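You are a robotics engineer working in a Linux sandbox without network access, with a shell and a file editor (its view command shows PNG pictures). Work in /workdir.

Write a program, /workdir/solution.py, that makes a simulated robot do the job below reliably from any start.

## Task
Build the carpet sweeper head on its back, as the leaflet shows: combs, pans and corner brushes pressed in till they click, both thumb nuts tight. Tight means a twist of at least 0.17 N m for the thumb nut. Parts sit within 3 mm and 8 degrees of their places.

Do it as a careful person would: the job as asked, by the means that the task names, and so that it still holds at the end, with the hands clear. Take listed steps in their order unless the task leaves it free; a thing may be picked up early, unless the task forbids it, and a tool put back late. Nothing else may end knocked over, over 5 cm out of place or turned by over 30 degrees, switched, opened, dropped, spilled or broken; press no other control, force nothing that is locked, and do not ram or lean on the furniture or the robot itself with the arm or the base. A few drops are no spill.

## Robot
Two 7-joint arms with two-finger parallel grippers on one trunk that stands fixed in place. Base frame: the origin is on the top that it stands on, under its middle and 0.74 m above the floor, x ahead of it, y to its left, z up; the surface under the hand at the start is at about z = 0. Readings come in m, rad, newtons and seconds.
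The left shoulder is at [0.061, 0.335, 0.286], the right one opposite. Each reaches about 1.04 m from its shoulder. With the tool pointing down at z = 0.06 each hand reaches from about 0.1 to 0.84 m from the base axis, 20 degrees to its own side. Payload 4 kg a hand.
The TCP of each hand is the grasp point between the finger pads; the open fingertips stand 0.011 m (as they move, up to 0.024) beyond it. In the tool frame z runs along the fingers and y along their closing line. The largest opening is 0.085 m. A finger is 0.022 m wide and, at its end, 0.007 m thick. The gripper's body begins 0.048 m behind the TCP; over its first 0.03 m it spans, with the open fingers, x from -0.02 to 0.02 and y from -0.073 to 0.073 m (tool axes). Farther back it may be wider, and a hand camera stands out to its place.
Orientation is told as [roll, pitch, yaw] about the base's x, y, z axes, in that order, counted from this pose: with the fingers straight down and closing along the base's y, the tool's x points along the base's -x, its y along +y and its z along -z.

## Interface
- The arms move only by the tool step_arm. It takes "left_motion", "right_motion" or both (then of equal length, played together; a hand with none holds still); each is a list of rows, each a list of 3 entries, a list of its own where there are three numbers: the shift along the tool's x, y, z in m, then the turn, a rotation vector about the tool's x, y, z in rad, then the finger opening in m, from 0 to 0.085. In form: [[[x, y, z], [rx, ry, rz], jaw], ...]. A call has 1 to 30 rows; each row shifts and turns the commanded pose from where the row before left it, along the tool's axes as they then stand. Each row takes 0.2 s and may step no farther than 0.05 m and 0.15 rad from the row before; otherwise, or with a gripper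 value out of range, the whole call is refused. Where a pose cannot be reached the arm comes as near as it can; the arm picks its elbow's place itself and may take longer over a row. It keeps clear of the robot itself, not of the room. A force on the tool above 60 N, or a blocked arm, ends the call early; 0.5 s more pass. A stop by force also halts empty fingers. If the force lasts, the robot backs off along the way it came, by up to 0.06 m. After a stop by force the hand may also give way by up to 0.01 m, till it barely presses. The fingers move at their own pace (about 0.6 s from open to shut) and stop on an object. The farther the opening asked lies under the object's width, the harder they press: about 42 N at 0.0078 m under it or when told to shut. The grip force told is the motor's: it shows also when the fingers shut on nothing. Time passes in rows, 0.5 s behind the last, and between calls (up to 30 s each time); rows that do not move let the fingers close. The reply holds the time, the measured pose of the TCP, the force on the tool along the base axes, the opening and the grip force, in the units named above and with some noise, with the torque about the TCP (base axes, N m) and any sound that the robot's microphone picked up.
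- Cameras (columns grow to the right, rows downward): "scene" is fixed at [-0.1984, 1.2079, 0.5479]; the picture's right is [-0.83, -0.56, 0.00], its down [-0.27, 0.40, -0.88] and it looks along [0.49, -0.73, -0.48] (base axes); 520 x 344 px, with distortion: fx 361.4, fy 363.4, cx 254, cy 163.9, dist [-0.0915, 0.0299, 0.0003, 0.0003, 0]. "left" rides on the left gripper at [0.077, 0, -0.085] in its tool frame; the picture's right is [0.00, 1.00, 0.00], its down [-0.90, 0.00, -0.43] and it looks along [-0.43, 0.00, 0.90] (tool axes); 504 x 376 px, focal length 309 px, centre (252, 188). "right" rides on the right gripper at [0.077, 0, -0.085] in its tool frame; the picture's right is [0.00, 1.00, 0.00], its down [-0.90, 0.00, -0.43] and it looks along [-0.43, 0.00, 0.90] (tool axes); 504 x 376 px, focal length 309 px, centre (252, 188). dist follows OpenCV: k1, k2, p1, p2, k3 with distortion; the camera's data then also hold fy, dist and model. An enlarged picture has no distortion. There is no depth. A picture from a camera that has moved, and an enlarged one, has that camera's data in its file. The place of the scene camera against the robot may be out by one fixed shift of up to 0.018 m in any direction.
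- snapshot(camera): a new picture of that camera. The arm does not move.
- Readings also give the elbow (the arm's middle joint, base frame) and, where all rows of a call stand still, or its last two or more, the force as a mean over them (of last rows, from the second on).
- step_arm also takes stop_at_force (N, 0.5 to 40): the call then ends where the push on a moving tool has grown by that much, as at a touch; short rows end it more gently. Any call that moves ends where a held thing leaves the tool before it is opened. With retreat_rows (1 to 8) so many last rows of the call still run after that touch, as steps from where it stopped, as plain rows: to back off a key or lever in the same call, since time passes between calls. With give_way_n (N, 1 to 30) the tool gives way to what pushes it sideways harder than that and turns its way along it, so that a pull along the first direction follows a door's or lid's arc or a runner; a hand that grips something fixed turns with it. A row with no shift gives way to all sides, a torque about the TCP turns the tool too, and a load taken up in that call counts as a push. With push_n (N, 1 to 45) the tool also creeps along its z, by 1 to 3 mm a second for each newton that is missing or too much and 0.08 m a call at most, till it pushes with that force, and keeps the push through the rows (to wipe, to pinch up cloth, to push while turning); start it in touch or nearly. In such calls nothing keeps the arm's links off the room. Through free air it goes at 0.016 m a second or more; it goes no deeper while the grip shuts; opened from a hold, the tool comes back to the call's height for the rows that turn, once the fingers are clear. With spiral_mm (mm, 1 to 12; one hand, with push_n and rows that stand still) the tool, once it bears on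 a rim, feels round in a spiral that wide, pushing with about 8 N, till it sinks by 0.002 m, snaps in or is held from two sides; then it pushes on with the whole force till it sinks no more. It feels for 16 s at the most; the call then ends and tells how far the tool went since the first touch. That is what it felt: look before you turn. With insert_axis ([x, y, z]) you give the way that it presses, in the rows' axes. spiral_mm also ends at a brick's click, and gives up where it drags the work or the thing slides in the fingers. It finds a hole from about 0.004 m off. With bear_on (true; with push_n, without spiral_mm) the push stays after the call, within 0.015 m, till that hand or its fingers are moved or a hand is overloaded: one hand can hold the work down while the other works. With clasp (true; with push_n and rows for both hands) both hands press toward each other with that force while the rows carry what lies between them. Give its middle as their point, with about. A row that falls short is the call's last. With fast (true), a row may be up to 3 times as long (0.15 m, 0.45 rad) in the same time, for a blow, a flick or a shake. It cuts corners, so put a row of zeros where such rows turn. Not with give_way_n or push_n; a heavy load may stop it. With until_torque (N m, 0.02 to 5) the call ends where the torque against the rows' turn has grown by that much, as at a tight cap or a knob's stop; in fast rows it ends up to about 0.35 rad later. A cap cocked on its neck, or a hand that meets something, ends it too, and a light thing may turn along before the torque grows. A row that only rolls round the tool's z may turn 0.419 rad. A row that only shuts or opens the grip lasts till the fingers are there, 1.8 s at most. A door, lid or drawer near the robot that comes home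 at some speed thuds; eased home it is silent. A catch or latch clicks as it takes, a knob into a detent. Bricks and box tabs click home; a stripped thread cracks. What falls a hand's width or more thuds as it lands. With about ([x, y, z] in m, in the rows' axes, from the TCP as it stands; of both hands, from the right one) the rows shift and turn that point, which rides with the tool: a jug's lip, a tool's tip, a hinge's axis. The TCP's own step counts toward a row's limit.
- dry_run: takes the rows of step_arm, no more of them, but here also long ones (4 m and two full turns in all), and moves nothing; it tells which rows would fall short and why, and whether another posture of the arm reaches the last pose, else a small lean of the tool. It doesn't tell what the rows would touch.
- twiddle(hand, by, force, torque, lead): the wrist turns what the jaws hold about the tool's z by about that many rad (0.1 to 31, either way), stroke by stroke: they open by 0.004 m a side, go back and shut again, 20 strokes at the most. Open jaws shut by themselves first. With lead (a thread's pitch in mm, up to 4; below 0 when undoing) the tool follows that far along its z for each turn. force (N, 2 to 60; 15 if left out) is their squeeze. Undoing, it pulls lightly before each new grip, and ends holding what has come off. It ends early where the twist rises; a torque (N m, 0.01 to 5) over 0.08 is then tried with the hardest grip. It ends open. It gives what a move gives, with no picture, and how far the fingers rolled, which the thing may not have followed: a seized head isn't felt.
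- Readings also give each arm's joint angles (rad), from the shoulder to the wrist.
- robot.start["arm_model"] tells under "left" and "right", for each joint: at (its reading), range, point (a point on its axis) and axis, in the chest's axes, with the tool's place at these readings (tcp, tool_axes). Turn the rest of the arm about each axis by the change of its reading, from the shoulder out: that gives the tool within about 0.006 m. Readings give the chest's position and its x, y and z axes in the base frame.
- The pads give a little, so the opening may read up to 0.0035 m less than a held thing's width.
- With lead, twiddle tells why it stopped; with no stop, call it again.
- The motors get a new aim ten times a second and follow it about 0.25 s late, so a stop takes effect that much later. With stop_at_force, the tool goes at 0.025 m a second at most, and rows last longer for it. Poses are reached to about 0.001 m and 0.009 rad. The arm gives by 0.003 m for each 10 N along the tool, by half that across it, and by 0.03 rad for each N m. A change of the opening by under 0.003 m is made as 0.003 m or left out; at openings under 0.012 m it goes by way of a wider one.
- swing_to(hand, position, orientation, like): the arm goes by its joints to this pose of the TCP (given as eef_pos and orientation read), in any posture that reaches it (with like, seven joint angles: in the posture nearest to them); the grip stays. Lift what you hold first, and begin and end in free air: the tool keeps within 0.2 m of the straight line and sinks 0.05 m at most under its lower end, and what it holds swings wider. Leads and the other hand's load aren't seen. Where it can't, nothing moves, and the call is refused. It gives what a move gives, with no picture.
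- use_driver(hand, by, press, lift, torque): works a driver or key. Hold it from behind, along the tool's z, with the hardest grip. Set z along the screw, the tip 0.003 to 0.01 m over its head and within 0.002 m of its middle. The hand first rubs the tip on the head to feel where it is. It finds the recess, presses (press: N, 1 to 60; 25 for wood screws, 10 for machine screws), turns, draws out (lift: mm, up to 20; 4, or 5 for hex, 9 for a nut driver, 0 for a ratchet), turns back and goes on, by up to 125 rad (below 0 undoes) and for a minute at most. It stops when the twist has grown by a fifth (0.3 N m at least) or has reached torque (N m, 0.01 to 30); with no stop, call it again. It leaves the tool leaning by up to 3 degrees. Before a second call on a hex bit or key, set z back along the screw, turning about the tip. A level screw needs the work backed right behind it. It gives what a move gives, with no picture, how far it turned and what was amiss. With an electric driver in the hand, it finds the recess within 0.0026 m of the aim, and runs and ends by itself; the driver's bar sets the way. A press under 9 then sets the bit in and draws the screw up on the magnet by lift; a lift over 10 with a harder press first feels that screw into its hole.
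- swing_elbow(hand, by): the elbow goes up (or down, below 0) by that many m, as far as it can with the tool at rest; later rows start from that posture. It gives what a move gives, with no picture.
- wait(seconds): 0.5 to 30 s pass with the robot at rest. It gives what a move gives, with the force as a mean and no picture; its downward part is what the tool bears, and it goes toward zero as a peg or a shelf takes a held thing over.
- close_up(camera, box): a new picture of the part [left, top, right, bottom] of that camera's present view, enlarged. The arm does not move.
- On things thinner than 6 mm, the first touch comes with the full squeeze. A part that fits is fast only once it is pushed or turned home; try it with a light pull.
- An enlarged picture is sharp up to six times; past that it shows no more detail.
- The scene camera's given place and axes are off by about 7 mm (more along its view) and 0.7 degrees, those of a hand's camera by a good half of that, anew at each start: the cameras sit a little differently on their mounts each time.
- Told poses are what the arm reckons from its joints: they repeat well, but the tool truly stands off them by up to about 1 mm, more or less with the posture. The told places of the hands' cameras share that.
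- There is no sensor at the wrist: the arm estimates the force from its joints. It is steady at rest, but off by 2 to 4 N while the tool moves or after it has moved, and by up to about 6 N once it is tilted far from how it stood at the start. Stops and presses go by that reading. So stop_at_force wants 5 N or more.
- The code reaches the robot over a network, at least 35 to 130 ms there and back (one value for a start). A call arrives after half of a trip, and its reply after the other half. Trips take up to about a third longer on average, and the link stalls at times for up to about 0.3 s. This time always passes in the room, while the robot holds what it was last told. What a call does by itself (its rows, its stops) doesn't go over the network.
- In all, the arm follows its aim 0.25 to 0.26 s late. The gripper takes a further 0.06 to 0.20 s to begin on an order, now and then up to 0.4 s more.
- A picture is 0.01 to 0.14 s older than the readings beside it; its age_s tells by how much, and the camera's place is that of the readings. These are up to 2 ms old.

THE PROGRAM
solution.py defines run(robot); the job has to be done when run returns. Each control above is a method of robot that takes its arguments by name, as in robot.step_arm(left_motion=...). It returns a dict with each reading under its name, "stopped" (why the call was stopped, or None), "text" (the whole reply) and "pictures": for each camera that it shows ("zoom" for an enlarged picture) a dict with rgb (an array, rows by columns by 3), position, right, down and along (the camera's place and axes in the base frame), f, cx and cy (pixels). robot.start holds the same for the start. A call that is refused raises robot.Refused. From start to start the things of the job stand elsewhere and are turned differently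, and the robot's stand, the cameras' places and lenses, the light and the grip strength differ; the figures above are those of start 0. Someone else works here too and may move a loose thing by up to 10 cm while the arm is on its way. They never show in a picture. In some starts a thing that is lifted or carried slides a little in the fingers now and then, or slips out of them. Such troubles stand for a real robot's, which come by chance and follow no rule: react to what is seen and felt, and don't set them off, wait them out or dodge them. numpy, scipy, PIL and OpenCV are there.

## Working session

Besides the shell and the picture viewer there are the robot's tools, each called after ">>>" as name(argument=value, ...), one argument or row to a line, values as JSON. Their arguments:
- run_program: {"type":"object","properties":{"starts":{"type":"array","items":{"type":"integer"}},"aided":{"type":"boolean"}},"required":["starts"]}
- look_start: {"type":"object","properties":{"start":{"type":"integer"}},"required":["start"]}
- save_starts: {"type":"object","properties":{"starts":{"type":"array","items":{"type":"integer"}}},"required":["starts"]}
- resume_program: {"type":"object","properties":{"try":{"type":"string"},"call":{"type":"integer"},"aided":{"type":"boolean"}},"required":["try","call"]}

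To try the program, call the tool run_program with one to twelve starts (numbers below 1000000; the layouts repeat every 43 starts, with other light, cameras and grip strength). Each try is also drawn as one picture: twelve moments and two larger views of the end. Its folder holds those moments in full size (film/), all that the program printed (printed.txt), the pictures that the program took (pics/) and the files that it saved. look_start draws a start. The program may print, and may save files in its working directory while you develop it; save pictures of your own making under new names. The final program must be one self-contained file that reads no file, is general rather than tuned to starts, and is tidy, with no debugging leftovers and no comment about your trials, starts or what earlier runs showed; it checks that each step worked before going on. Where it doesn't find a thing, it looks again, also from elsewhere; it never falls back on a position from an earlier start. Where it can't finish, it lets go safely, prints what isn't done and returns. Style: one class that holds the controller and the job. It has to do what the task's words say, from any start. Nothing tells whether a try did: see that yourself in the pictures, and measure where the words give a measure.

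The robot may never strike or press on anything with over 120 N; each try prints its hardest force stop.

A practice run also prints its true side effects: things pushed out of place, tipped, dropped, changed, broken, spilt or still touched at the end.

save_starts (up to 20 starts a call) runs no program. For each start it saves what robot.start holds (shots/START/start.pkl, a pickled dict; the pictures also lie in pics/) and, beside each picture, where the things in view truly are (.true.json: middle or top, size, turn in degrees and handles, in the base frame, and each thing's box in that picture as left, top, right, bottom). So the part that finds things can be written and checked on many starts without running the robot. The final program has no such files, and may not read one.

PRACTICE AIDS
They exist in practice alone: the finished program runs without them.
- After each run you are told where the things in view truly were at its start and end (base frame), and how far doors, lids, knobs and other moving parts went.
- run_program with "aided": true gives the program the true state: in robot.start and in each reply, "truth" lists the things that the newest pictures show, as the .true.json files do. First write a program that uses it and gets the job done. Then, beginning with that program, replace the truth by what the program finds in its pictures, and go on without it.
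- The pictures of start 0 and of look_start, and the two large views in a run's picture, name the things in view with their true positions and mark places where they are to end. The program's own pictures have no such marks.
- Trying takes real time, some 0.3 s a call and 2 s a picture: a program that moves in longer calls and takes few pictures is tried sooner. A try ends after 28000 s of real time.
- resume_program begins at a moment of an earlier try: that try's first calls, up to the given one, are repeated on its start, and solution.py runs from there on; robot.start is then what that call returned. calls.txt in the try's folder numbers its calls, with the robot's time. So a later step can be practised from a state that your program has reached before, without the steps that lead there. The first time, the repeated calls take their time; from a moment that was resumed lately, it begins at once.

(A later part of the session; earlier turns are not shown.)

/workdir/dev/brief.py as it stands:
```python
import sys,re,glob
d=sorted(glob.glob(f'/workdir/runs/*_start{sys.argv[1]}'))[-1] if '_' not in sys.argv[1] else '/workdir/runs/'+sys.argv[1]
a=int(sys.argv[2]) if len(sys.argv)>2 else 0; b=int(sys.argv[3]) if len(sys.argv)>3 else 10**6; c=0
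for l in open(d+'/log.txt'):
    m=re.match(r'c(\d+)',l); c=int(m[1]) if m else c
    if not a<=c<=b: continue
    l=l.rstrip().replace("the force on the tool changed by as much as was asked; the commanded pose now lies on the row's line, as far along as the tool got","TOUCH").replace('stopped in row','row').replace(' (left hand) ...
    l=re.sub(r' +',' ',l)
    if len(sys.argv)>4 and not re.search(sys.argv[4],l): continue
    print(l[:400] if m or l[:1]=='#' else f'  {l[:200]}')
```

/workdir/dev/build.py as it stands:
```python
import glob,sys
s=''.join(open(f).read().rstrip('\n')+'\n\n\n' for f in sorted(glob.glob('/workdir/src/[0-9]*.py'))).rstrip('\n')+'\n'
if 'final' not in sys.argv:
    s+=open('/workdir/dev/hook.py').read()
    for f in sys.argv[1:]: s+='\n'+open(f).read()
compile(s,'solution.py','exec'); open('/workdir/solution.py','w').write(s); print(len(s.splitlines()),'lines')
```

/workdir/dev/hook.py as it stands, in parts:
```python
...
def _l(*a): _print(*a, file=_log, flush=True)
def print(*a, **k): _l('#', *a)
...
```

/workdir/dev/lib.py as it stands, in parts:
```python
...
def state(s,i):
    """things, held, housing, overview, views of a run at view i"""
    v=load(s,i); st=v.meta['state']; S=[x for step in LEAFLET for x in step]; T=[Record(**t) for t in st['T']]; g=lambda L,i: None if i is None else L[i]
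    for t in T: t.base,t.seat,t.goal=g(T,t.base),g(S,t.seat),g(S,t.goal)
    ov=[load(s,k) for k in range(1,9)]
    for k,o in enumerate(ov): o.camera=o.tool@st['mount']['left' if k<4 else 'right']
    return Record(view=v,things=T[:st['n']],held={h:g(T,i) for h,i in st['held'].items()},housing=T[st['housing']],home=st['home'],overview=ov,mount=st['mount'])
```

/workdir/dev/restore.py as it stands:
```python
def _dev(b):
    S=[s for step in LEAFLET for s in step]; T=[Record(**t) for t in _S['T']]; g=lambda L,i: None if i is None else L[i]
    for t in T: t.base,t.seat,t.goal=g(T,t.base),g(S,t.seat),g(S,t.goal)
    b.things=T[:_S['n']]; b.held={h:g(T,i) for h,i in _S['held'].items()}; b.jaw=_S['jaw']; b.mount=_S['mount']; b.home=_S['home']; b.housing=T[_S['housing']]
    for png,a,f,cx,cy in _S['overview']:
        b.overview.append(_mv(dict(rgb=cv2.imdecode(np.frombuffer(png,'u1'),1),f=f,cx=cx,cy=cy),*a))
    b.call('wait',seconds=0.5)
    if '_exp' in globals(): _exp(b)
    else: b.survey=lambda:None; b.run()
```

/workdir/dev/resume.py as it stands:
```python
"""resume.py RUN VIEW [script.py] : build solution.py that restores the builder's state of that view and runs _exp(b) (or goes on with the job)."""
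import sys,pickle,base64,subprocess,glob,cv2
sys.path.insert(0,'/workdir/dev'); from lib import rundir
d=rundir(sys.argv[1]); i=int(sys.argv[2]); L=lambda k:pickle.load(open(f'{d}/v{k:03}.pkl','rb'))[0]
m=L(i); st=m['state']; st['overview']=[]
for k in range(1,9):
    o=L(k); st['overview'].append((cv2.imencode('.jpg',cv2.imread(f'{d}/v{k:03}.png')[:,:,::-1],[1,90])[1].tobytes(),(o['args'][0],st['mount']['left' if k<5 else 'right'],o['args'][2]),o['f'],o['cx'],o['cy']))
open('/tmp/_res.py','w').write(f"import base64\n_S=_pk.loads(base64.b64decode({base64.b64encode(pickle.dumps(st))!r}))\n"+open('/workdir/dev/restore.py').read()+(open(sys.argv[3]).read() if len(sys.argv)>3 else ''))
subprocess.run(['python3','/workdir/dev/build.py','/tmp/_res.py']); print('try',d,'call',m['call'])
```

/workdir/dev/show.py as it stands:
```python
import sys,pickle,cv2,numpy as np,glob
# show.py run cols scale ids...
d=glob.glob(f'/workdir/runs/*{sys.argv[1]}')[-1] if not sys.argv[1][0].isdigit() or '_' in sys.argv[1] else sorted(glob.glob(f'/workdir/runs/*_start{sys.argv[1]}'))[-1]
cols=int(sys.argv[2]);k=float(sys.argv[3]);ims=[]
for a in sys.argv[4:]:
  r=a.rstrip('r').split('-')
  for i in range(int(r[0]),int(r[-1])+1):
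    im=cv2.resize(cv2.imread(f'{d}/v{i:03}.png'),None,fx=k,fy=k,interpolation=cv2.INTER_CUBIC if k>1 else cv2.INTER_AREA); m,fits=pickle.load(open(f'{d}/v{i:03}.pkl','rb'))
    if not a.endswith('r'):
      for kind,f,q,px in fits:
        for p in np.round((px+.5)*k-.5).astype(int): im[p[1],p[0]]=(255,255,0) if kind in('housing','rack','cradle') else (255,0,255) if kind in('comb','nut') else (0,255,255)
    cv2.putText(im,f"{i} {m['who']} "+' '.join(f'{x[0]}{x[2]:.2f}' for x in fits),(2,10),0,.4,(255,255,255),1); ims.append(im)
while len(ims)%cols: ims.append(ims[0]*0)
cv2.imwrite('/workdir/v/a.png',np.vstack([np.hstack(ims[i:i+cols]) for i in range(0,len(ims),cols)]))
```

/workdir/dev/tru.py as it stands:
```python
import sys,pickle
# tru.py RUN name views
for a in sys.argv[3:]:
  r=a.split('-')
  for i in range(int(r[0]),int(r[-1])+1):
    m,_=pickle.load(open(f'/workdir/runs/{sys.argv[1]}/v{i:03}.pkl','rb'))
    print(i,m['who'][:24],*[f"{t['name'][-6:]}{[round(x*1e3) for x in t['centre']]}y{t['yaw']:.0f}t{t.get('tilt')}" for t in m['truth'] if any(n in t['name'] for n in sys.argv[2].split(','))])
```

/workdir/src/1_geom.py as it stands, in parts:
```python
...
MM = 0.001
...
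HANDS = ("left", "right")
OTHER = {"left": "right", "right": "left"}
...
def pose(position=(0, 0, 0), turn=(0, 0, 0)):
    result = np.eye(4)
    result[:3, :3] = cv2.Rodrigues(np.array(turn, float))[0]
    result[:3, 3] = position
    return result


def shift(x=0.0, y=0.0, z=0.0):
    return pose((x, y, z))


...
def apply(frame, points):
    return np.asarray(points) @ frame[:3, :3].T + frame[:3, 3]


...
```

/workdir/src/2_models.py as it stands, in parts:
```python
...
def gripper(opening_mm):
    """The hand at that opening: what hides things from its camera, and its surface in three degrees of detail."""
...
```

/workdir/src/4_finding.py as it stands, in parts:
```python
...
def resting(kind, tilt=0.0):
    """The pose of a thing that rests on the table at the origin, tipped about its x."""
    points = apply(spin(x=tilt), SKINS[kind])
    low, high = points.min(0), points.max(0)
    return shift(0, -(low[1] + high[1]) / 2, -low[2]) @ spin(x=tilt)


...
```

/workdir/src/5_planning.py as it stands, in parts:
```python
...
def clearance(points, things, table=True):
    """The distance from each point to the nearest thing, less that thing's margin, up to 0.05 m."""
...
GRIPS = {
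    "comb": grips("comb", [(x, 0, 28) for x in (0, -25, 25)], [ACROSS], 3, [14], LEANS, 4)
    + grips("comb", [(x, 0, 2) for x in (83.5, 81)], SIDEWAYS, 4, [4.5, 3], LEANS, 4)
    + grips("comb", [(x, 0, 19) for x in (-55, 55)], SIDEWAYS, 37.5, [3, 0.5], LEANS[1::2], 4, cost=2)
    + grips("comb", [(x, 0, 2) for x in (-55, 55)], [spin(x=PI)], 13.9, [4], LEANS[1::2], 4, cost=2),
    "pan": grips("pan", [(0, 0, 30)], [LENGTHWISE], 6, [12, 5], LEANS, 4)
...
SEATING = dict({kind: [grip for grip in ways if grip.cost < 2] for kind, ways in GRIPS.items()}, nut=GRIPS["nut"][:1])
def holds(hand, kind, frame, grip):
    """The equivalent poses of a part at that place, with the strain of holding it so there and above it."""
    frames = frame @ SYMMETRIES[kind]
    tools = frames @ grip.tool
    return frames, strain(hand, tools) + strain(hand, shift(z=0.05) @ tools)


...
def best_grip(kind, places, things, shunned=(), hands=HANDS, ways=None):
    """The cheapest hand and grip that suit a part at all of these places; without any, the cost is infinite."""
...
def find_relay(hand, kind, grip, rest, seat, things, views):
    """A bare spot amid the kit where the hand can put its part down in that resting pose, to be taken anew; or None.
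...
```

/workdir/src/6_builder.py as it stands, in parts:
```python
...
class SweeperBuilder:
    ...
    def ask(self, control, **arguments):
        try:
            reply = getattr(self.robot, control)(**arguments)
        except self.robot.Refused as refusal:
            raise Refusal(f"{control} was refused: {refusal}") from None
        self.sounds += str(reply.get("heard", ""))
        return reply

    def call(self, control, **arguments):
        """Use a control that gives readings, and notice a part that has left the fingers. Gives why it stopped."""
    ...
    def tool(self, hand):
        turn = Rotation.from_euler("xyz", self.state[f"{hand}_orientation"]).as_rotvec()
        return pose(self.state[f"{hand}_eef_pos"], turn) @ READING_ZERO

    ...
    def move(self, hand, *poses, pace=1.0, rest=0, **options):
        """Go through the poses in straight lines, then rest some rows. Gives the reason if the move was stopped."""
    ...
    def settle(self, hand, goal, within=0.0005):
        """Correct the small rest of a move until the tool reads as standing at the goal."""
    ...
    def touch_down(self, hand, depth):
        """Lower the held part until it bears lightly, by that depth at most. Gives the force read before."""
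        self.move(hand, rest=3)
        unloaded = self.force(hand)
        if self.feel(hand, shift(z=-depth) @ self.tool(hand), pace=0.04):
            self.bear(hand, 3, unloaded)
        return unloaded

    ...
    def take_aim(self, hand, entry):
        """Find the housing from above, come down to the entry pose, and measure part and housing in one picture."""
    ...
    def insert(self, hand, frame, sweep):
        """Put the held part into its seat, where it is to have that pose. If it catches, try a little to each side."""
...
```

>>> resume_program(
  try="runs/024_start16",
  call=508,
  aided=true,
)

```text
start 16: the program ran to its end; ended at 967 s after 8 calls; force stops 0; side effects: sweeper nut0 is still touched; picture: runs/025_start16/film.png
truly, at the start (base frame, m): sweeper housing middle [0.297, 0.142, 0.03], turned 99.0 degrees; brush roller middle [0.176, 0.483, 0.028], turned -107.0 degrees; wheel guard middle [0.39, -0.085, 0.004], turned -90.0 degrees; brush roller middle [0.245, 0.462, 0.028], turned -107.0 degrees; wheel guard middle [0.329, -0.201, 0.004], turned 176.0 degrees; sweeper wheel middle [0.213, -0.074, 0.03], turned -106.0 degrees; sweeper wheel middle [0.199, -0.124, 0.03], turned -106.0 degrees; sweeper wheel middle [0.185, -0.174, 0.03], turned -106.0 degrees; sweeper wheel middle [0.17, -0.224, 0.03], turned -106.0 degrees; brush comb middle [0.461, 0.266, 0.019], turned -91.0 degrees; dust pan middle [0.375, 0.417, 0.02], turned -93.0 degrees; thumb nut middle [0.307, -0.334, 0.005], turned -67.0 degrees; brush comb middle [0.459, 0.073, 0.019], turned -89.0 degrees; dust pan middle [0.49, 0.457, 0.02], turned 107.0 degrees; thumb nut middle [0.437, -0.25, 0.005], turned -63.0 degrees; corner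 brush middle [0.456, -0.149, 0.01], turned -17.0 degrees
truly, at the end (base frame, m): sweeper housing middle [0.296, 0.142, 0.03], turned 98.0 degrees; brush roller middle [0.318, 0.146, 0.04], turned 99.0 degrees; wheel guard middle [0.281, 0.241, 0.048], turned -82.0 degrees; brush roller middle [0.273, 0.139, 0.04], turned 98.0 degrees; wheel guard middle [0.311, 0.043, 0.048], turned -82.0 degrees; sweeper wheel middle [0.23, 0.234, 0.04], turned -82.0 degrees; sweeper wheel middle [0.259, 0.035, 0.04], turned -82.0 degrees; sweeper wheel middle [0.333, 0.248, 0.04], turned -82.0 degrees; sweeper wheel middle [0.362, 0.05, 0.04], turned -82.0 degrees; brush comb middle [0.342, 0.149, 0.023], turned -82.0 degrees; dust pan middle [0.221, 0.131, 0.024], turned -82.0 degrees; thumb nut middle [0.312, 0.043, 0.074], turned -157.0 degrees; brush comb middle [0.249, 0.135, 0.023], turned -82.0 degrees; dust pan middle [0.371, 0.153, 0.024], turned 98.0 degrees; thumb nut middle [0.281, 0.241, 0.057], turned 164.0 degrees; corner brush middle [0.456, -0.149, 0.01], turned -17.0 degrees
t', [0.281, 0.241, 0.057], 164.0, 0, [0.052, 0.063])]
# up4 [('using', [0.296, 0.142, 0.03], 98.0, 0, [0.0, 0.061]), ('b nut', [0.312, 0.043, 0.07], -157.0, 1, [0.064, 0.075]), ('b nut', [0.281, 0.241, 0.057], 164.0, 0, [0.052, 0.063])]
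# up8 [('using', [0.296, 0.142, 0.03], 98.0, 0, [0.0, 0.061]), ('b nut', [0.312, 0.043, 0.074], -157.0, 1, [0.069, 0.08]), ('b nut', [0.281, 0.241, 0.057], 164.0, 0, [0.052, 0.063])]
 real 11
```

```bash
cd /workdir; cut -c1-330 runs/025_start16/log.txt; ls runs/025_start16
```

```text
# a [('using', [0.296, 0.142, 0.03], 98.0, 0, [0.0, 0.061]), ('b nut', [0.312, 0.043, 0.066], -157.0, 0, [0.06, 0.071]), ('b nut', [0.281, 0.241, 0.057], 164.0, 0, [0.052, 0.063])]
c3 t963 l _dev n5 [310.6  44.5  85.3] F [0.43, -0.25, 0.96] o23.2 g50 
# up2 [('using', [0.296, 0.142, 0.03], 98.0, 0, [0.0, 0.061]), ('b nut', [0.312, 0.043, 0.066], -157.0, 1, [0.06, 0.071]), ('b nut', [0.281, 0.241, 0.057], 164.0, 0, [0.052, 0.063])]
c5 t965 l _dev n5 [310.6  44.4  89.1] F [0.57, -0.01, -0.89] o23.2 g50 
# up4 [('using', [0.296, 0.142, 0.03], 98.0, 0, [0.0, 0.061]), ('b nut', [0.312, 0.043, 0.07], -157.0, 1, [0.064, 0.075]), ('b nut', [0.281, 0.241, 0.057], 164.0, 0, [0.052, 0.063])]
c7 t966 l _dev n5 [310.6  44.2  93.9] F [0.75, -0.56, -0.84] o23.2 g49 
# up8 [('using', [0.296, 0.142, 0.03], 98.0, 0, [0.0, 0.061]), ('b nut', [0.312, 0.043, 0.074], -157.0, 1, [0.069, 0.08]), ('b nut', [0.281, 0.241, 0.057], 164.0, 0, [0.052, 0.063])]
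END 11 cpu 3
calls.txt
e_a.png
e_up2.png
e_up4.png
e_up8.png
e_z.png
film
film.png
log.txt
pics
printed.txt
solution.py
```

```bash
cd /workdir; cat > /tmp/x2.py <<'E'
def _tr(b):
    r=b.ask('snapshot',camera='left'); T={}
    n=[t for t in r['truth'] if 'nut' in t['name']]; n=min(n,key=lambda t:t['centre'][1]); H=[t for t in r['truth'] if 'housing' in t['name']][0]
    return f"nut {[round(x*1e3) for x in n['centre']]} foot {n['foot_top_z'][0]*1e3:.0f} housing {[round(x*1e3) for x in H['centre'][:2]]} {H['yaw']}"
def _exp(b):
    h='left'; part=b.held[h]; place=inv(b.housing.frame)@b.tool(h)@part.tool_part; place=pose(part.goal.place[:3,3],(0,0,np.arctan2(place[1,0],place[0,0])))
    goal=lambda z=0: b.housing.frame@shift(z=z)@place@inv(part.tool_part)
    for dx,dy,w in [(0,0,3),(0,0,3),(1,0,3),(-1,0,3),(0,1,3),(0,-1,3),(2,0,3),(-2,0,3),(0,2,3),(0,-2,3),(0,0,2),(1.5,1.5,5),(-1.5,-1.5,5),(0,0,5)]:
        b.take_aim(h,lambda:goal(.013)); g=shift(dx*MM,dy*MM)@goal(); b.settle(h,shift(z=.013)@g); b.touch_down(h,.012)
        p=(b.tool(h)-goal())[:3,3]*1e3; a=_tr(b); t=b.state['time']
        b.call('step_arm',left_motion=[[[0,0,0],[0,0,0],0.0]]*2,push_n=5,spiral_mm=w)
        extra=[x for x in b.state['text'].split('\n') if not x.startswith(('left','right','chest','time','truth')) and x]
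        _l('#    T',dx,dy,w,p,a,'->',(b.tool(h)-goal())[:3,3]*1e3,_tr(b),f"{b.state['time']-t:.0f}s",extra)
        b.move(h,shift(z=.015)@b.tool(h),pace=.1)
E
python3 dev/resume.py 024_start16 89 /tmp/x2.py
```

```text
2092 lines
try /workdir/runs/024_start16 call 501
```

>>> resume_program(
  try="runs/024_start16",
  call=501,
  aided=true,
)

```text
start 16: the program ran to its end; ended at 1398 s after 206 calls; force stops 0; side effects: sweeper nut0 is still touched; picture: runs/026_start16/film.png
truly, at the start (base frame, m): sweeper housing middle [0.297, 0.142, 0.03], turned 99.0 degrees; brush roller middle [0.176, 0.483, 0.028], turned -107.0 degrees; wheel guard middle [0.39, -0.085, 0.004], turned -90.0 degrees; brush roller middle [0.245, 0.462, 0.028], turned -107.0 degrees; wheel guard middle [0.329, -0.201, 0.004], turned 176.0 degrees; sweeper wheel middle [0.213, -0.074, 0.03], turned -106.0 degrees; sweeper wheel middle [0.199, -0.124, 0.03], turned -106.0 degrees; sweeper wheel middle [0.185, -0.174, 0.03], turned -106.0 degrees; sweeper wheel middle [0.17, -0.224, 0.03], turned -106.0 degrees; brush comb middle [0.461, 0.266, 0.019], turned -91.0 degrees; dust pan middle [0.375, 0.417, 0.02], turned -93.0 degrees; thumb nut middle [0.307, -0.334, 0.005], turned -67.0 degrees; brush comb middle [0.459, 0.073, 0.019], turned -89.0 degrees; dust pan middle [0.49, 0.457, 0.02], turned 107.0 degrees; thumb nut middle [0.437, -0.25, 0.005], turned -63.0 degrees; corner brush middle [0.456, -0.149, 0.01], turned -17.0 degrees
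truly, at the end (base frame, m): sweeper housing middle [0.297, 0.154, 0.03], turned 94.0 degrees; brush roller middle [0.32, 0.156, 0.04], turned 94.0 degrees; wheel guard middle [0.29, 0.254, 0.048], turned -87.0 degrees; brush roller middle [0.275, 0.153, 0.04], turned 94.0 degrees; wheel guard middle [0.304, 0.055, 0.048], turned -86.0 degrees; sweeper wheel middle [0.239, 0.251, 0.04], turned -86.0 degrees; sweeper wheel middle [0.253, 0.051, 0.04], turned -86.0 degrees; sweeper wheel middle [0.342, 0.258, 0.04], turned -86.0 degrees; sweeper wheel middle [0.356, 0.059, 0.04], turned -86.0 degrees; brush comb middle [0.344, 0.157, 0.023], turned -86.0 degrees; dust pan middle [0.222, 0.149, 0.024], turned -86.0 degrees; thumb nut middle [0.304, 0.055, 0.076], turned -18.0 degrees; brush comb middle [0.25, 0.151, 0.023], turned -86.0 degrees; dust pan middle [0.373, 0.159, 0.024], turned 94.0 degrees; thumb nut middle [0.29, 0.254, 0.057], turned 159.0 degrees; corner brush middle [0.456, -0.149, 0.01], turned -17.0 degrees
 real 920
```

```bash
cd /workdir; grep "^#    T" runs/026_start16/log.txt | cut -c6-420; rm -rf runs/025* runs/026*/pics
```

```text
T 0 0 3 [ 0.49 -0.58  6.25] nut [312, 44, 66] foot 60 housing [296, 142] 98.0 -> [-2.31  0.42  3.45] nut [309, 45, 63] foot 58 housing [295, 144] 98.0 17s ['the left tool went since the first touch: [-0.0027, 0.0009, -0.0027]']
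T 0 0 3 [ 0.34 -0.61  6.1 ] nut [313, 47, 66] foot 60 housing [296, 145] 99.0 -> [-0.86 -0.41  3.4 ] nut [312, 48, 63] foot 58 housing [297, 147] 99.0 17s ['the left tool went since the first touch: [-0.0011, 0.0002, -0.0027]']
T 1 0 3 [ 1.14 -0.06  5.87] nut [312, 47, 66] foot 60 housing [296, 145] 98.0 -> [-2.36  0.14  3.37] nut [309, 48, 63] foot 58 housing [295, 147] 98.0 17s ['the left tool went since the first touch: [-0.0036, 0.0002, -0.0027]']
T -1 0 3 [-0.76 -0.02  5.86] nut [308, 51, 66] foot 60 housing [294, 148] 97.0 -> [-0.16 -0.92  3.06] nut [308, 50, 63] foot 58 housing [295, 149] 97.0 17s ['the left tool went since the first touch: [0.0004, -0.0004, -0.0026]']
T 0 1 3 [0.47 0.45 6.04] nut [311, 52, 66] foot 60 housing [295, 149] 98.0 -> [-1.73  2.75  3.54] nut [308, 54, 63] foot 58 housing [295, 153] 98.0 17s ['the left tool went since the first touch: [-0.0022, 0.0023, -0.0027]']
T 0 -1 3 [-0.22 -0.92  3.73] nut [311, 54, 63] foot 58 housing [297, 153] 98.0 -> [ 0.68 -4.02  3.73] nut [312, 51, 63] foot 58 housing [298, 151] 98.0 17s ['the left tool went since the first touch: [0.0007, -0.003, -0.0001]']
T 2 0 3 [2.   0.26 6.71] nut [314, 52, 66] foot 60 housing [297, 150] 97.0 -> [1.6  1.56 4.01] nut [313, 53, 63] foot 58 housing [299, 152] 98.0 17s ['the left tool went since the first touch: [-0.0004, 0.0013, -0.0026]']
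T -2 0 3 [-1.96  0.33  4.01] nut [311, 52, 63] foot 58 housing [298, 151] 97.0 -> [-0.76 -2.97  4.01] nut [312, 48, 63] foot 58 housing [300, 148] 97.0 17s ['the left tool went since the first touch: [0.0013, -0.0035, -0.0001]']
T 0 2 3 [0.6  1.91 6.75] nut [312, 52, 66] foot 61 housing [299, 149] 96.0 -> [-0.2  -0.49  4.25] nut [311, 50, 63] foot 58 housing [300, 149] 96.0 17s ['the left tool went since the first touch: [-0.0007, -0.0023, -0.0026]']
T 0 -2 3 [-0.01 -1.92  6.5 ] nut [310, 47, 66] foot 60 housing [299, 148] 95.0 -> [-4.01 -1.42  3.9 ] nut [306, 48, 63] foot 58 housing [298, 148] 95.0 17s ['the left tool went since the first touch: [-0.0037, 0.0006, -0.0025]']
T 0 0 2 [0.14 0.15 6.33] nut [308, 53, 66] foot 60 housing [298, 151] 95.0 -> [-3.16  0.05  3.53] nut [304, 53, 63] foot 58 housing [296, 153] 95.0 17s ['the left tool went since the first touch: [-0.0034, 0.0001, -0.0027]']
T 1.5 1.5 5 [1.59 1.12 6.44] nut [308, 58, 66] foot 60 housing [296, 155] 95.0 -> [ 2.69 -1.48  3.54] nut [308, 55, 63] foot 58 housing [299, 155] 95.0 17s ['the left tool went since the first touch: [0.0012, -0.0027, -0.0027]']
T -1.5 -1.5 5 [-1.65 -1.53  4.09] nut [306, 53, 63] foot 58 housing [297, 153] 95.0 -> [-0.25  4.57  4.29] nut [308, 59, 63] foot 58 housing [299, 159] 95.0 17s ['the left tool went since the first touch: [0.0014, 0.0061, -0.0001]']
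T 0 0 5 [0.39 0.07 6.39] nut [311, 60, 66] foot 60 housing [300, 158] 95.0 -> [-4.21 -5.33  3.69] nut [306, 54, 63] foot 58 housing [298, 154] 95.0 17s ['the left tool went since the first touch: [-0.0046, -0.0056, -0.0026]']
```

```bash
cd /workdir; python3 dev/brief.py 024_start5 600 1000 'view|^#|fit brush|shut|set_down/touch|release/set' | cut -c1-170 | sed -n 1,150p | grep -v "^  *fit brush" | head -90; python3 dev/tru.py 024_start5 corner 103 111 112 116 119 121 122 125 128 131 134 137 140 143
```

```text
c602 view 102 take/_lk
# Trouble: the brush is not in its place.
c606 view 103 sweep/look_at/_lk
c609 view 104 examine/look_at/_lk
c612 view 105 examine/look_at/_lk
c619 view 106 examine/look_at/_lk
# EXAM brush views 104 [ 125. -204. 25.] -> [ 125. -202. 9.] q0.94
# FOUND brush v103-106 table zrow [0. 0. 1.] ([-0.0, -1.0, -1.0], 0.01, 0)
c626 view 107 take/_lk
c629 view 108 take/_lk
c631 t1400 l grip/shut/set_jaw n2 [ 249.1 -215.3 26.4] F [-0.4, 0.57, 1.54] o26.9 g50
c632 view 109 take/grip/_lk
c636 view 110 insert/take_aim/_lk
c638 view 111 insert/take_aim/_lk
# Trouble: the brush has slid too far in the fingers.
c643 t1423 l set_down/touch_down n3 [324.8 -18.8 34.6] F [-1.1, 0.24, 0.65] o28.1 g38
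c644 t1425 l set_down/touch_down/feel n8 [324.8 -19. 21.3] F [-0.5, 0.1, 1.8] o28.1 g38
c645 t1427 l let_go/release/set_jaw n2 [325.3 -19.6 22.8] F [-0.03, -0.03, 3.7] o33.9 g0
c652 view 112 take/_lk
# Trouble: the brush is not in its place.
c656 view 113 sweep/look_at/_lk
c659 view 114 examine/look_at/_lk
c662 view 115 examine/look_at/_lk
c665 view 116 examine/look_at/_lk
# EXAM brush views 114 [330. -15. 25.] -> [328. -16. 14.] q0.91
# FOUND brush v113-116 table zrow [0. 1. 0.] ([0.0, -0.0, -0.0], 0.014, 90)
c672 view 117 take/_lk
c675 view 118 take/_lk
c678 t1513 l grip/shut/set_jaw n2 [ 126.1 -200.9 27.2] F [-0.08, 0.84, 0.19] o27.7 g50
c679 view 119 take/grip/_lk
c683 view 120 insert/take_aim/_lk
c685 view 121 insert/take_aim/_lk
# lower brush True [-1.8 0.4 -1.7]
c697 t1541 l let_go/release/set_jaw n2 [359. 320.8 71.8] F [0.25, 0.0, -0.81] o34.3 g0
c704 view 122 take/_lk
c707 view 123 take/_lk
c712 t1568 r grip/shut/set_jaw n2 [ 385.4 -146.5 26.2] F [-0.64, -0.47, -0.38] o28.1 g50
c713 view 124 take/grip/_lk
c717 view 125 insert/take_aim/_lk
c719 view 126 insert/take_aim/_lk
# lower brush True [-0.4 0.6 -0.8]
c738 t1606 r let_go/release/set_jaw n2 [198.8 320. 67.5] F [-0.25, 0.64, 0.33] o33.9 g0
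c742 view 127 take/_lk
c745 view 128 take/_lk
c748 t1622 r grip/shut/set_jaw n2 [334.5 -29. 29. ] F [-1.58, -0.02, -0.72] o27.3 g50
c749 view 129 take/grip/_lk
c754 t1636 r set_down/touch_down n3 [119.4 220. 38.8] F [0.01, 0.48, 0.02] o27.3 g49
c755 t1639 r set_down/touch_down/feel n8 [119.4 220.5 28.7] F [-0.7, -0.5, 0.8] o27.3 g50 row 8: TOUCH
c756 t1641 r set_down/touch_down/bear n4 [119.3 220. 28.7] F [-1.21, 0.03, 2.8] o27.3 g50
c757 t1642 r let_go/release/set_jaw n2 [119.3 220.1 27.6] F [-0.9, 0.09, 1.03] o34.3 g0
c761 view 130 take/_lk
c764 view 131 take/_lk
c768 t1655 r grip/shut/set_jaw n2 [119.2 220.1 28.9] F [-1.12, -0.75, 0.62] o27.3 g49
c769 view 132 take/grip/_lk
c775 t1668 r set_down/touch_down n3 [120. 220.1 38.3] F [-0.83, 0.23, 0.1] o27.3 g50
c776 t1670 r set_down/touch_down/feel n8 [120. 219.7 28.9] F [-2.3, -0.4, 1.5] o27.3 g50 row 8: TOUCH
c777 t1672 r set_down/touch_down/bear n4 [120.1 219.8 28.9] F [-2.31, -0.42, 3.23] o27.3 g50
c778 t1673 r let_go/release/set_jaw n2 [120. 219.8 27.7] F [-1.37, 0.1, 1.12] o33.9 g0
c782 view 133 take/_lk
c785 view 134 take/_lk
c787 t1684 r grip/shut/set_jaw n2 [119. 220.4 29.2] F [-0.74, -0.38, 1.62] o27.3 g50
c788 view 135 take/grip/_lk
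c793 t1697 r set_down/touch_down n3 [118.7 220.9 38.1] F [-0.77, -0.02, -0.04] o27.3 g50
c794 t1699 r set_down/touch_down/feel n8 [118.6 221.1 29.1] F [-1.2, 0.6, 1.2] o27.3 g49 row 8: TOUCH
c795 t1700 r set_down/touch_down/bear n4 [118.7 221.2 29.1] F [-1.06, 0.4, 2.9] o27.3 g50
c796 t1702 r let_go/release/set_jaw n2 [118.8 221. 27.9] F [-0.88, 1.19, 1.36] o33.9 g0
c800 view 136 take/_lk
c803 view 137 take/_lk
c808 t1716 r grip/shut/set_jaw n2 [118.6 221.3 28.9] F [-1.24, 0.19, 0.11] o27.3 g50
c809 view 138 take/grip/_lk
c814 t1728 r set_down/touch_down n3 [119.3 220.5 38.1] F [-1.56, -0.33, 0.26] o27.3 g50
c815 t1731 r set_down/touch_down/feel n8 [119.3 220.4 28.7] F [-2.0, -0.6, 2.0] o27.3 g50 row 8: TOUCH
c816 t1732 r set_down/touch_down/bear n4 [119.4 220.6 28.7] F [-1.94, -0.33, 1.63] o27.3 g50
c817 t1733 r let_go/release/set_jaw n2 [119.4 220.5 27.6] F [-1.87, 0.1, 1.3] o34.3 g0
c821 view 139 take/_lk
c824 view 140 take/_lk
c828 t1746 r grip/shut/set_jaw n2 [119.4 220.3 29.1] F [-0.55, 0.61, -0.28] o27.3 g50
c829 view 141 take/grip/_lk
c834 t1760 r set_down/touch_down n3 [118.9 220.1 38.6] F [-1.34, -0.26, 1.14] o27.3 g49
c835 t1763 r set_down/touch_down/feel n8 [119.1 220.1 29.2] F [-0.9, -0.3, 1.5] o27.3 g50 row 8: TOUCH
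c836 t1764 r set_down/touch_down/bear n4 [119.2 220.2 29.1] F [-0.94, -0.61, 3.75] o27.3 g50
c837 t1765 r let_go/release/set_jaw n2 [119. 220. 27.8] F [-1.12, -0.08, 1.66] o33.9 g0
c841 view 142 take/_lk
c844 view 143 take/_lk
c848 t1779 r grip/shut/set_jaw n2 [119.1 220.1 29.3] F [-1.99, -0.4, 0.58] o27.3 g50
c849 view 144 take/grip/_lk
c854 t1792 r set_down/touch_down n3 [119.6 220.3 39.5] F [-0.45, 1.91, 0.02] o27.3 g50
c855 t1794 r set_down/touch_down/feel n8 [119.2 219.9 29.2] F [-1.2, -0.9, 6.3] o27.3 g50
c856 t1796 r let_go/release/set_jaw n2 [119.1 219.9 29.1] F [-1.59, 1.58, 0.19] o33.9 g0
# Trouble: the brush gets no nearer to its seat.
103 sweep/look_at/_lk  brush[125, -201, 10]y-121t0
111 insert/take_aim/_lk  brush[125, -201, 10]y-121t0  brush[202, 50, 68]y174t0  brush[362, 52, 54]y7t0
112 take/_lk  brush[125, -201, 10]y-121t0  brush[328, -16, 14]y26t90
116 examine/look_at/_lk  brush[125, -201, 10]y-121t0  brush[328, -16, 14]y26t90
119 take/grip/_lk  brush[125, -200, 10]y-122t0  brush[328, -16, 14]y26t90
121 insert/take_aim/_lk  brush[361, 321, 68]y-175t0
122 take/_lk  brush[359, 321, 54]y-176t0  brush[328, -16, 14]y26t90
125 insert/take_aim/_lk  brush[359, 321, 54]y-176t0  brush[328, -16, 14]y26t90
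128 take/_lk  brush[357, 320, 54]y-176t0  brush[328, -16, 14]y26t90
131 take/_lk  brush[357, 320, 54]y-176t0  brush[112, 233, 14]y29t90
134 take/_lk  brush[357, 320, 54]y-176t0  brush[113, 232, 14]y30t90
137 take/_lk  brush[357, 320, 54]y-176t0  brush[112, 233, 14]y30t90
140 take/_lk  brush[357, 320, 54]y-176t0  brush[113, 232, 14]y30t90
143 take/_lk  brush[357, 320, 54]y-176t0  brush[112, 232, 14]y29t90
```

```bash
cd /workdir; python3 dev/brief.py 024_start5 630 652 | cut -c1-150; python3 dev/show.py 024_start5 4 0.7 109r 110r 111r 112r
```

```text
c630 t1399 l take/grip/feel n9 [ 249.1 -215.4 26.3] F [-0.4, 0.5, 1.1] o33.5 g0
c631 t1400 l grip/shut/set_jaw n2 [ 249.1 -215.3 26.4] F [-0.4, 0.57, 1.54] o26.9 g50
c632 view 109 take/grip/_lk
   fit brush q0.58 [ 0.3 -0. 0. ] [ 0. 0. -0.]
c633 t1402 l n4 [ 249.3 -215.9 57.1] F [-0.8, 1.0, -0.9] o26.9 g50
c635 t1406 l insert/take_aim/travel n13 [242.8 90.7 177.6] F [0.1, 0.2, 0.6] o26.9 g50
c636 view 110 insert/take_aim/_lk
   fit ? q0.79 [ 0. 0.3 -4. ] [-0. 0. 0.1]
   fit housing mask q0.87 [-1.3 0.9 0.5] [-0. 0. 0.2]
   fit housing q0.92 [ 0.1 -0.4 -0. ] [ 0. 0. -0.1]
   fit housing mask q0.87 [-1.3 0.9 0.5] [-0.1 0. 0.1]
   fit housing q0.92 [ 0.1 -0.4 -0. ] [ 0. 0. -0.1]
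c637 t1410 l insert/take_aim n8 [201.8 50. 80.9] F [-1.1, 0.1, 0.5] o26.9 g50
c638 view 111 insert/take_aim/_lk
   fit ? q0.81 [ 0. 0.1 -0.1] [-0. 0.2 0.1]
   fit housing q0.81 [0.5 0.4 0.3] [-0. -0.1 -0.2]
# Trouble: the brush has slid too far in the fingers.
c639 t1411 l withdraw n3 [201.8 50. 106.2] F [-1.3, 0.5, -0.7] o26.9 g50
c641 t1418 l set_down/travel n22 [326.9 -18.4 104.6] F [-1.3, 1.0, 0.5] o28.1 g38
c642 t1422 l set_down/feel n15 [324.9 -18.9 34.8] F [-1.1, 0.2, 0.5] o28.1 g38
c643 t1423 l set_down/touch_down n3 [324.8 -18.8 34.6] F [-1.1, 0.24, 0.65] o28.1 g38
c644 t1425 l set_down/touch_down/feel n8 [324.8 -19. 21.3] F [-0.5, 0.1, 1.8] o28.1 g38
c645 t1427 l let_go/release/set_jaw n2 [325.3 -19.6 22.8] F [-0.03, -0.03, 3.7] o33.9 g0
c646 t1428 l let_go/release/back_off n5 [324.9 -19.2 66.3] F [0.2, 0.6, -0.5] o33.5 g0
c648 t1438 l take/park/travel n30 [224.4 696. 417.8] F [1.1, 0.1, -0.5] o85.0 g0
c649 t1440 l take/park/travel n2 [189. 707.6 420.9] F [1.1, 0.7, -1.2] o85.0 g0
c651 t1446 r take/travel n29 [328.9 -19.8 140.2] F [-0.8, -0.1, -0.9] o85.0 g0
c652 view 112 take/_lk
   fit ? mask q0.22 [ 2.5 -0.3 -0.1] [0. 0. 0.]
   fit brush q0.21 [-0.3 -1.1 0. ] [0. 0. 0.]
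   fit ? mask q0.22 [ 2.6 -0.2 -0.1] [ 0. 0. -0.]
   fit brush q0.23 [-0.3 -1.1 0. ] [ 0. 0. -0.]
# Trouble: the brush is not in its place.
```

View /workdir/v/a.png

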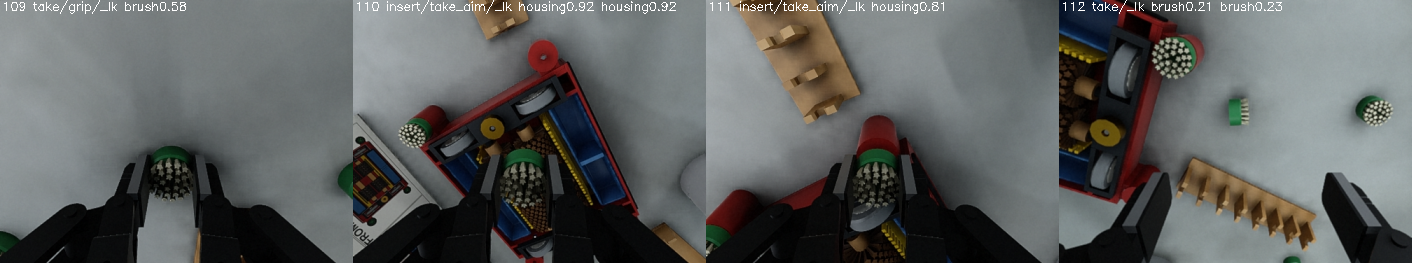

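```bash
cd /workdir; cat > /tmp/t3.py <<'E'
import sys; sys.path.insert(0,'/workdir/dev')
from lib import *
for i in (127,130,133):
    s=state('024_start5',i); things=[t for t in s.things if not t.lost]
    part=[t for t in things if t.kind=='brush' and not t.seat][0]; others=[t for t in things if t is not part]; place=s.housing.frame@part.goal.place
    print(i,part.frame[:3,3],place[:3,3],[ (t.kind,t.frame[:2,3]) for t in things if t.kind in('fence','wall','rack','cradle','leaflet')])
    print(' direct',best_grip('brush',[part.frame,place],others,ways=SEATING['brush']).cost)
    for hand in HANDS:
        p=best_grip('brush',[part.frame],others,(),[hand]); g=p.grip
        print(' ',hand,p.cost,g.cost,'axis.z',g.tool[2,2],'other',best_grip('brush',[place],others,(),[OTHER[hand]],SEATING['brush']).cost)
        t=time.time(); r=find_relay(hand,'brush',g,resting('brush'),place,others,s.overview); print('   relay',None if r is None else r[:3,3],time.time()-t)
print([(round(np.arccos(-g.tool[2,2]),2),round(g.cost,2)) for g in GRIPS['brush']])
E
OMP_NUM_THREADS=1 python3 /tmp/t3.py
```

```text
127 [ 0.32 -0.01  0.01] [0.2  0.05 0.04] [('leaflet', array([0.55, 0.21])), ('wall', array([0.55, 0.  ])), ('cradle', array([0.17, 0.5 ])), ('rack', array([ 0.21, -0.08])), ('fence', array([0.  , 0.75])), ('fence', array([ 0. , -0.5]))]
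 direct 6.254149458724801
  left 0.6431699112442757 0.0 axis.z -0.49757104789172696 other 3.6014579657440113e-06
   relay [ 0.36 -0.26  0.  ] 1.7235996723175049
  right 0.6431699112442757 0.0 axis.z -0.49757104789172696 other 0.05370242821551336
   relay [0.47 0.48 0.  ] 1.1807019710540771
130 [0.11 0.24 0.01] [0.2  0.05 0.04] [('leaflet', array([0.55, 0.21])), ('wall', array([0.55, 0.  ])), ('cradle', array([0.17, 0.5 ])), ('rack', array([ 0.21, -0.08])), ('fence', array([0.  , 0.75])), ('fence', array([ 0. , -0.5]))]
 direct 5.918281663093716Traceback (most recent call last):
  File "/tmp/t3.py", line 9, in <module>
    p=best_grip('brush',[part.frame],others,(),[hand]); g=p.grip
                                                          ^^^^^^
AttributeError: 'types.SimpleNamespace' object has no attribute 'grip'
```

```bash
cd /workdir; cat > /tmp/t3.py <<'E'
import sys; sys.path.insert(0,'/workdir/dev')
from lib import *
import lib
for i in (129,132):
    s=state('024_start5',i); things=[t for t in s.things if not t.lost]
    part=[t for t in things if t.kind=='brush' and not t.seat][0]; others=[t for t in things if t is not part]; place=s.housing.frame@part.goal.place
    fr=s.view.fits[-1][1]; g=Record(tool=inv(fr)@s.view.tool,width=.0278,slack=.003); hand='right'; kind='brush'; rest=resting(kind)
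    print(g.tool, 'tips',apply(rest @ g.tool, gripper(28).fingers)[:, 2].min())
    o=lib.best_hold
    def bh(*a,**k):
        r=o(*a,**k)
        if a[3] is g:
            fs,c=holds(*a[:4]); k=np.argmin(c); T=fs[k]@g.tool; H=gripper(34)
            print('  hold',a[2][:3,3],round(r[0],2),round(c.min(),2),[round(clearance(apply(T,p),others).min()*1e3,1) for p in (H.fingers,H.links,H.body)])
        return r
    lib.best_hold=bh
    print(find_relay(hand,kind,g,rest,place,others,s.overview)); lib.best_hold=o
E
OMP_NUM_THREADS=1 python3 /tmp/t3.py
```

```text
[[-0.    1.   -0.   -0.  ]
 [ 0.5  -0.   -0.86  0.02]
 [-0.86 -0.   -0.5   0.02]
 [ 0.    0.    0.    1.  ]] tips 0.0025906241109776573
  hold [0.11 0.08 0.  ] inf 2.81 [np.float64(2.9), np.float64(-5.3), np.float64(-27.5)]
  hold [0.09 0.09 0.  ] inf 2.81 [np.float64(2.9), np.float64(-1.7), np.float64(-27.5)]
  hold [0.11 0.06 0.  ] inf 2.81 [np.float64(2.9), np.float64(-6.2), np.float64(-27.5)]
  hold [0.09 0.09 0.  ] inf 2.81 [np.float64(2.9), np.float64(0.3), np.float64(-27.5)]
  hold [0.1  0.07 0.  ] inf 2.81 [np.float64(2.9), np.float64(-6.1), np.float64(-27.5)]
  hold [0.12 0.06 0.  ] inf 2.81 [np.float64(2.9), np.float64(-10.8), np.float64(-27.5)]
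  hold [0.12 0.06 0.  ] inf 2.81 [np.float64(2.9), np.float64(-8.8), np.float64(-27.5)]
  hold [0.08 0.11 0.  ] inf 2.81 [np.float64(2.9), np.float64(0.3), np.float64(-27.5)]
  hold [0.12 0.08 0.  ] inf 2.81 [np.float64(2.9), np.float64(-12.4), np.float64(-27.5)]
  hold [ 0.11 -0.08  0.  ] inf 2.81 [np.float64(2.9), np.float64(4.4), np.float64(-27.5)]
  hold [0.12 0.07 0.  ] inf 2.81 [np.float64(2.9), np.float64(-6.3), np.float64(-27.5)]
  hold [0.12 0.06 0.  ] inf 2.81 [np.float64(2.9), np.float64(-10.6), np.float64(-27.5)]
  hold [ 0.12 -0.1   0.  ] inf 2.81 [np.float64(2.9), np.float64(-1.4), np.float64(-27.5)]
  hold [ 0.11 -0.07  0.  ] inf 2.81 [np.float64(2.9), np.float64(-2.5), np.float64(-27.5)]
  hold [ 0.3  -0.02  0.  ] inf 2.81 [np.float64(2.9), np.float64(-5.9), np.float64(-27.5)]
None
[[-0.    1.   -0.   -0.  ]
 [ 0.5  -0.   -0.87  0.01]
 [-0.87 -0.   -0.5   0.02]
 [ 0.    0.    0.    1.  ]] tips 0.0028619050090861256
  hold [0.11 0.08 0.  ] inf 2.83 [np.float64(3.1), np.float64(-5.3), np.float64(-27.6)]
  hold [0.09 0.09 0.  ] inf 2.83 [np.float64(3.1), np.float64(-1.7), np.float64(-27.6)]
  hold [0.11 0.06 0.  ] inf 2.83 [np.float64(3.1), np.float64(-6.2), np.float64(-27.6)]
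  hold [0.09 0.09 0.  ] inf 2.83 [np.float64(3.1), np.float64(0.3), np.float64(-27.6)]
  hold [0.1  0.07 0.  ] inf 2.83 [np.float64(3.1), np.float64(-6.0), np.float64(-27.6)]
  hold [0.12 0.06 0.  ] inf 2.83 [np.float64(3.1), np.float64(-10.8), np.float64(-27.6)]
  hold [0.12 0.06 0.  ] inf 2.83 [np.float64(3.1), np.float64(-8.7), np.float64(-27.6)]
  hold [0.08 0.11 0.  ] inf 2.83 [np.float64(3.1), np.float64(0.3), np.float64(-27.6)]
  hold [0.12 0.08 0.  ] inf 2.83 [np.float64(3.1), np.float64(-12.4), np.float64(-27.6)]
  hold [ 0.11 -0.08  0.  ] inf 2.83 [np.float64(3.1), np.float64(4.4), np.float64(-27.6)]
  hold [0.12 0.07 0.  ] inf 2.83 [np.float64(3.1), np.float64(-6.3), np.float64(-27.6)]
  hold [0.12 0.06 0.  ] inf 2.83 [np.float64(3.1), np.float64(-10.6), np.float64(-27.6)]
  hold [ 0.12 -0.1   0.  ] inf 2.83 [np.float64(3.1), np.float64(-1.4), np.float64(-27.6)]
  hold [ 0.11 -0.07  0.  ] inf 2.83 [np.float64(3.1), np.float64(-2.5), np.float64(-27.6)]
  hold [ 0.3  -0.02  0.  ] inf 2.83 [np.float64(3.1), np.float64(-5.9), np.float64(-27.6)]
None
```

```bash
cd /workdir; python3 dev/brief.py 024_start22 75 130 | cut -c1-150 | grep -v settle | head -60; python3 dev/tru.py 024_start22 comb,housing 16-22;  python3 dev/show.py 024_start22 3 0.9 16 17 18 19 20 21
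```

```text
c75 t142 l take/grip/feel n9 [483.6 387.1 28.4] F [1.3, 0.8, 0.5] o12.3 g0
c78 t145 l grip/shut/set_jaw n2 [484.4 387.4 29.4] F [0.16, -0.27, -1.5] o5.3 g53
c79 view 16 take/grip/_lk
   fit comb q0.71 [-1. -0.6 -0.1] [ 0.1 -0.1 0.3]
c80 t146 l n4 [484.4 387. 59.3] F [0.6, -0.2, -2.5] o4.9 g53
c82 t154 l hand_over/travel n30 [366.7 101.1 202.2] F [0.3, 0.9, -2.6] o4.9 g53
c83 t158 l hand_over/travel n15 [235.9 0.8 245.2] F [1.1, 0.5, -1.3] o4.9 g53
c85 t164 r hand_over/travel n30 [374.8 -99. 324.7] F [1.5, -1.6, 0.8] o85.1 g0
c86 t165 r hand_over/travel n2 [366.9 -79.7 322.3] F [-0.2, -0.7, 0.1] o85.1 g0
c87 view 17 hand_over/_lk
   fit comb q0.50 [ 3.2 1.1 -0.3] [-0.2 -0.1 0. ]
c88 t167 r hand_over/stand_off n5 [340.5 -26.2 283.3] F [0.04, -0.23, 1.16] o12.9 g0
c89 t169 r hand_over/grip/feel n9 [327.5 3.7 260.6] F [0.9, -1.6, 0.5] o12.9 g0
c94 t175 r grip/shut/set_jaw n2 [327.8 3.8 260. ] F [0.46, -0.89, 0.49] o3.2 g51
c95 view 18 hand_over/grip/_lk
   fit comb q0.98 [ 0.3 -0.1 0. ] [-0.1 -0. 0.1]
c96 t176 l hand_over/release/set_jaw n2 [236. 0.7 245.3] F [0.5, 0.51, -1.63] o12.9 g0
c97 t178 l hand_over/release/back_off n5 [213.2 14.6 280.8] F [0.9, -0.5, -1.3] o12.9 g0
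c98 t179 l hand_over/back_off n3 [178.8 20.3 326.5] F [0.8, 0.9, -0.9] o12.9 g0
c100 t187 l park/travel n30 [388.5 434. 408.6] F [0.4, -1.2, -0.9] o85.1 g0
c101 t190 l park/travel n14 [184.3 707.2 419.2] F [1.3, -1.3, -0.3] o85.1 g0
c103 t194 r insert/take_aim/travel n18 [356.5 240.4 190. ] F [0.4, 1.2, 1.0] o3.2 g51
c104 view 19 insert/take_aim/_lk
   fit ? q0.77 [-0.2 0. -0.1] [ 0.1 -0.1 -0.1]
   fit housing mask q0.86 [1.9 1.7 1.4] [0.1 0.1 0. ]
   fit housing q0.90 [-0.1 -0.8 -0.3] [-0. -0. -0.1]
   fit housing mask q0.87 [1.9 1.7 1.4] [0.1 0.1 0. ]
   fit housing q0.89 [-0.2 -0.8 -0.3] [-0. -0. -0.1]
c105 t197 r insert/take_aim n8 [358.6 200.6 85.3] F [0.6, 0.7, 0.7] o3.2 g51
c106 view 20 insert/take_aim/_lk
   fit ? q0.74 [-0. 0.1 0. ] [ 0.1 -0. -0.1]
   fit housing q0.94 [-1. -0. 0.5] [0. 0.1 0. ]
c110 t201 r _lw/lower/feel n8 [356.4 201.1 79.9] F [-0.2, 1.6, 0.1] o3.2 g51 row 4: TOUCH
# lower comb False [-0.5 -0.1 37.5]
c112 t203 r insert/take_aim/travel n5 [357.4 241.6 190.3] F [-0.8, 0.6, 1.1] o3.2 g51
c113 view 21 insert/take_aim/_lk
   fit ? q0.70 [-0.2 0.1 -2. ] [ 0. 0.7 -0. ]
   fit housing mask q0.77 [1.1 1. 1.4] [ 0.1 0.2 -0. ]
   fit housing q0.91 [-0.1 -1. -0.3] [-0. -0. -0.]
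   fit housing mask q0.77 [1.1 1. 1.4] [ 0.1 0.1 -0. ]
   fit housing q0.91 [-0.1 -1. -0.3] [-0. -0. -0.]
c114 t206 r insert/take_aim n8 [357.6 201.3 82.9] F [-1.5, 0.2, 0.8] o3.2 g50
c115 view 22 insert/take_aim/_lk
   fit ? q0.76 [-0.2 0. 0.9] [ 0. 0.5 -0. ]
   fit housing q0.93 [-0.8 -0. 0.6] [-0. 0.1 -0. ]
c119 t209 r _lw/lower/feel n8 [357.7 201.3 79.2] F [-1.6, 1.0, 0.3] o3.2 g51 row 4: TOUCH
# lower comb False [ 0.7 -0.2 37.9]
c121 t211 r insert/take_aim/travel n5 [356.4 242.6 189.4] F [-0.4, -0.4, -0.3] o3.2 g51
c122 view 23 insert/take_aim/_lk
   fit ? q0.71 [-0.2 0. -0.7] [-0. 1. -0.]
   fit housing mask q0.84 [1.3 0.7 1.2] [0.2 0.1 0.1]
   fit housing q0.91 [-0.3 -0.7 -0.2] [-0. -0. -0.1]
   fit housing mask q0.85 [1.3 0.7 1.2] [0.2 0.1 0.1]
   fit housing q0.91 [-0.3 -0.7 -0.2] [-0. -0. -0.1]
c123 t214 r insert/take_aim n8 [357.9 200.9 83.2] F [0.1, 1.0, 0.5] o3.2 g51
c124 view 24 insert/take_aim/_lk
   fit ? q0.77 [-0.1 -0. 0.5] [ 0. 0.3 -0. ]
   fit housing q0.95 [-0.9 -0. 0.4] [-0. 0. 0.]
c127 t217 r _lw/lower/feel n8 [357.7 205.1 79.8] F [1.2, 0.6, 2.3] o3.2 g51 row 4: TOUCH
# lower comb False [ 0.6 1.5 38.8]
16 take/grip/_lk ousing[310, 201, 30]y-90t0 h comb[452, 306, 5]y-103t99 h comb[263, 201, 23]y-90t0
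17 hand_over/_lk ousing[310, 201, 30]y-90t0 h comb[325, 20, 250]y29t55 h comb[263, 201, 23]y-90t0
18 hand_over/grip/_lk ousing[310, 201, 30]y-90t0 h comb[325, 20, 249]y29t55 h comb[263, 201, 23]y-90t0
19 insert/take_aim/_lk ousing[310, 201, 30]y-90t0 h comb[357, 244, 170]y90t0 h comb[263, 201, 23]y-90t0
20 insert/take_aim/_lk ousing[310, 201, 30]y-90t0 h comb[359, 204, 66]y90t0 h comb[263, 201, 23]y-90t0
21 insert/take_aim/_lk ousing[310, 201, 30]y-90t0 h comb[358, 245, 171]y90t2 h comb[263, 201, 23]y-90t0
22 insert/take_aim/_lk ousing[310, 201, 30]y-90t0 h comb[358, 205, 63]y90t1 h comb[263, 201, 23]y-90t0
```

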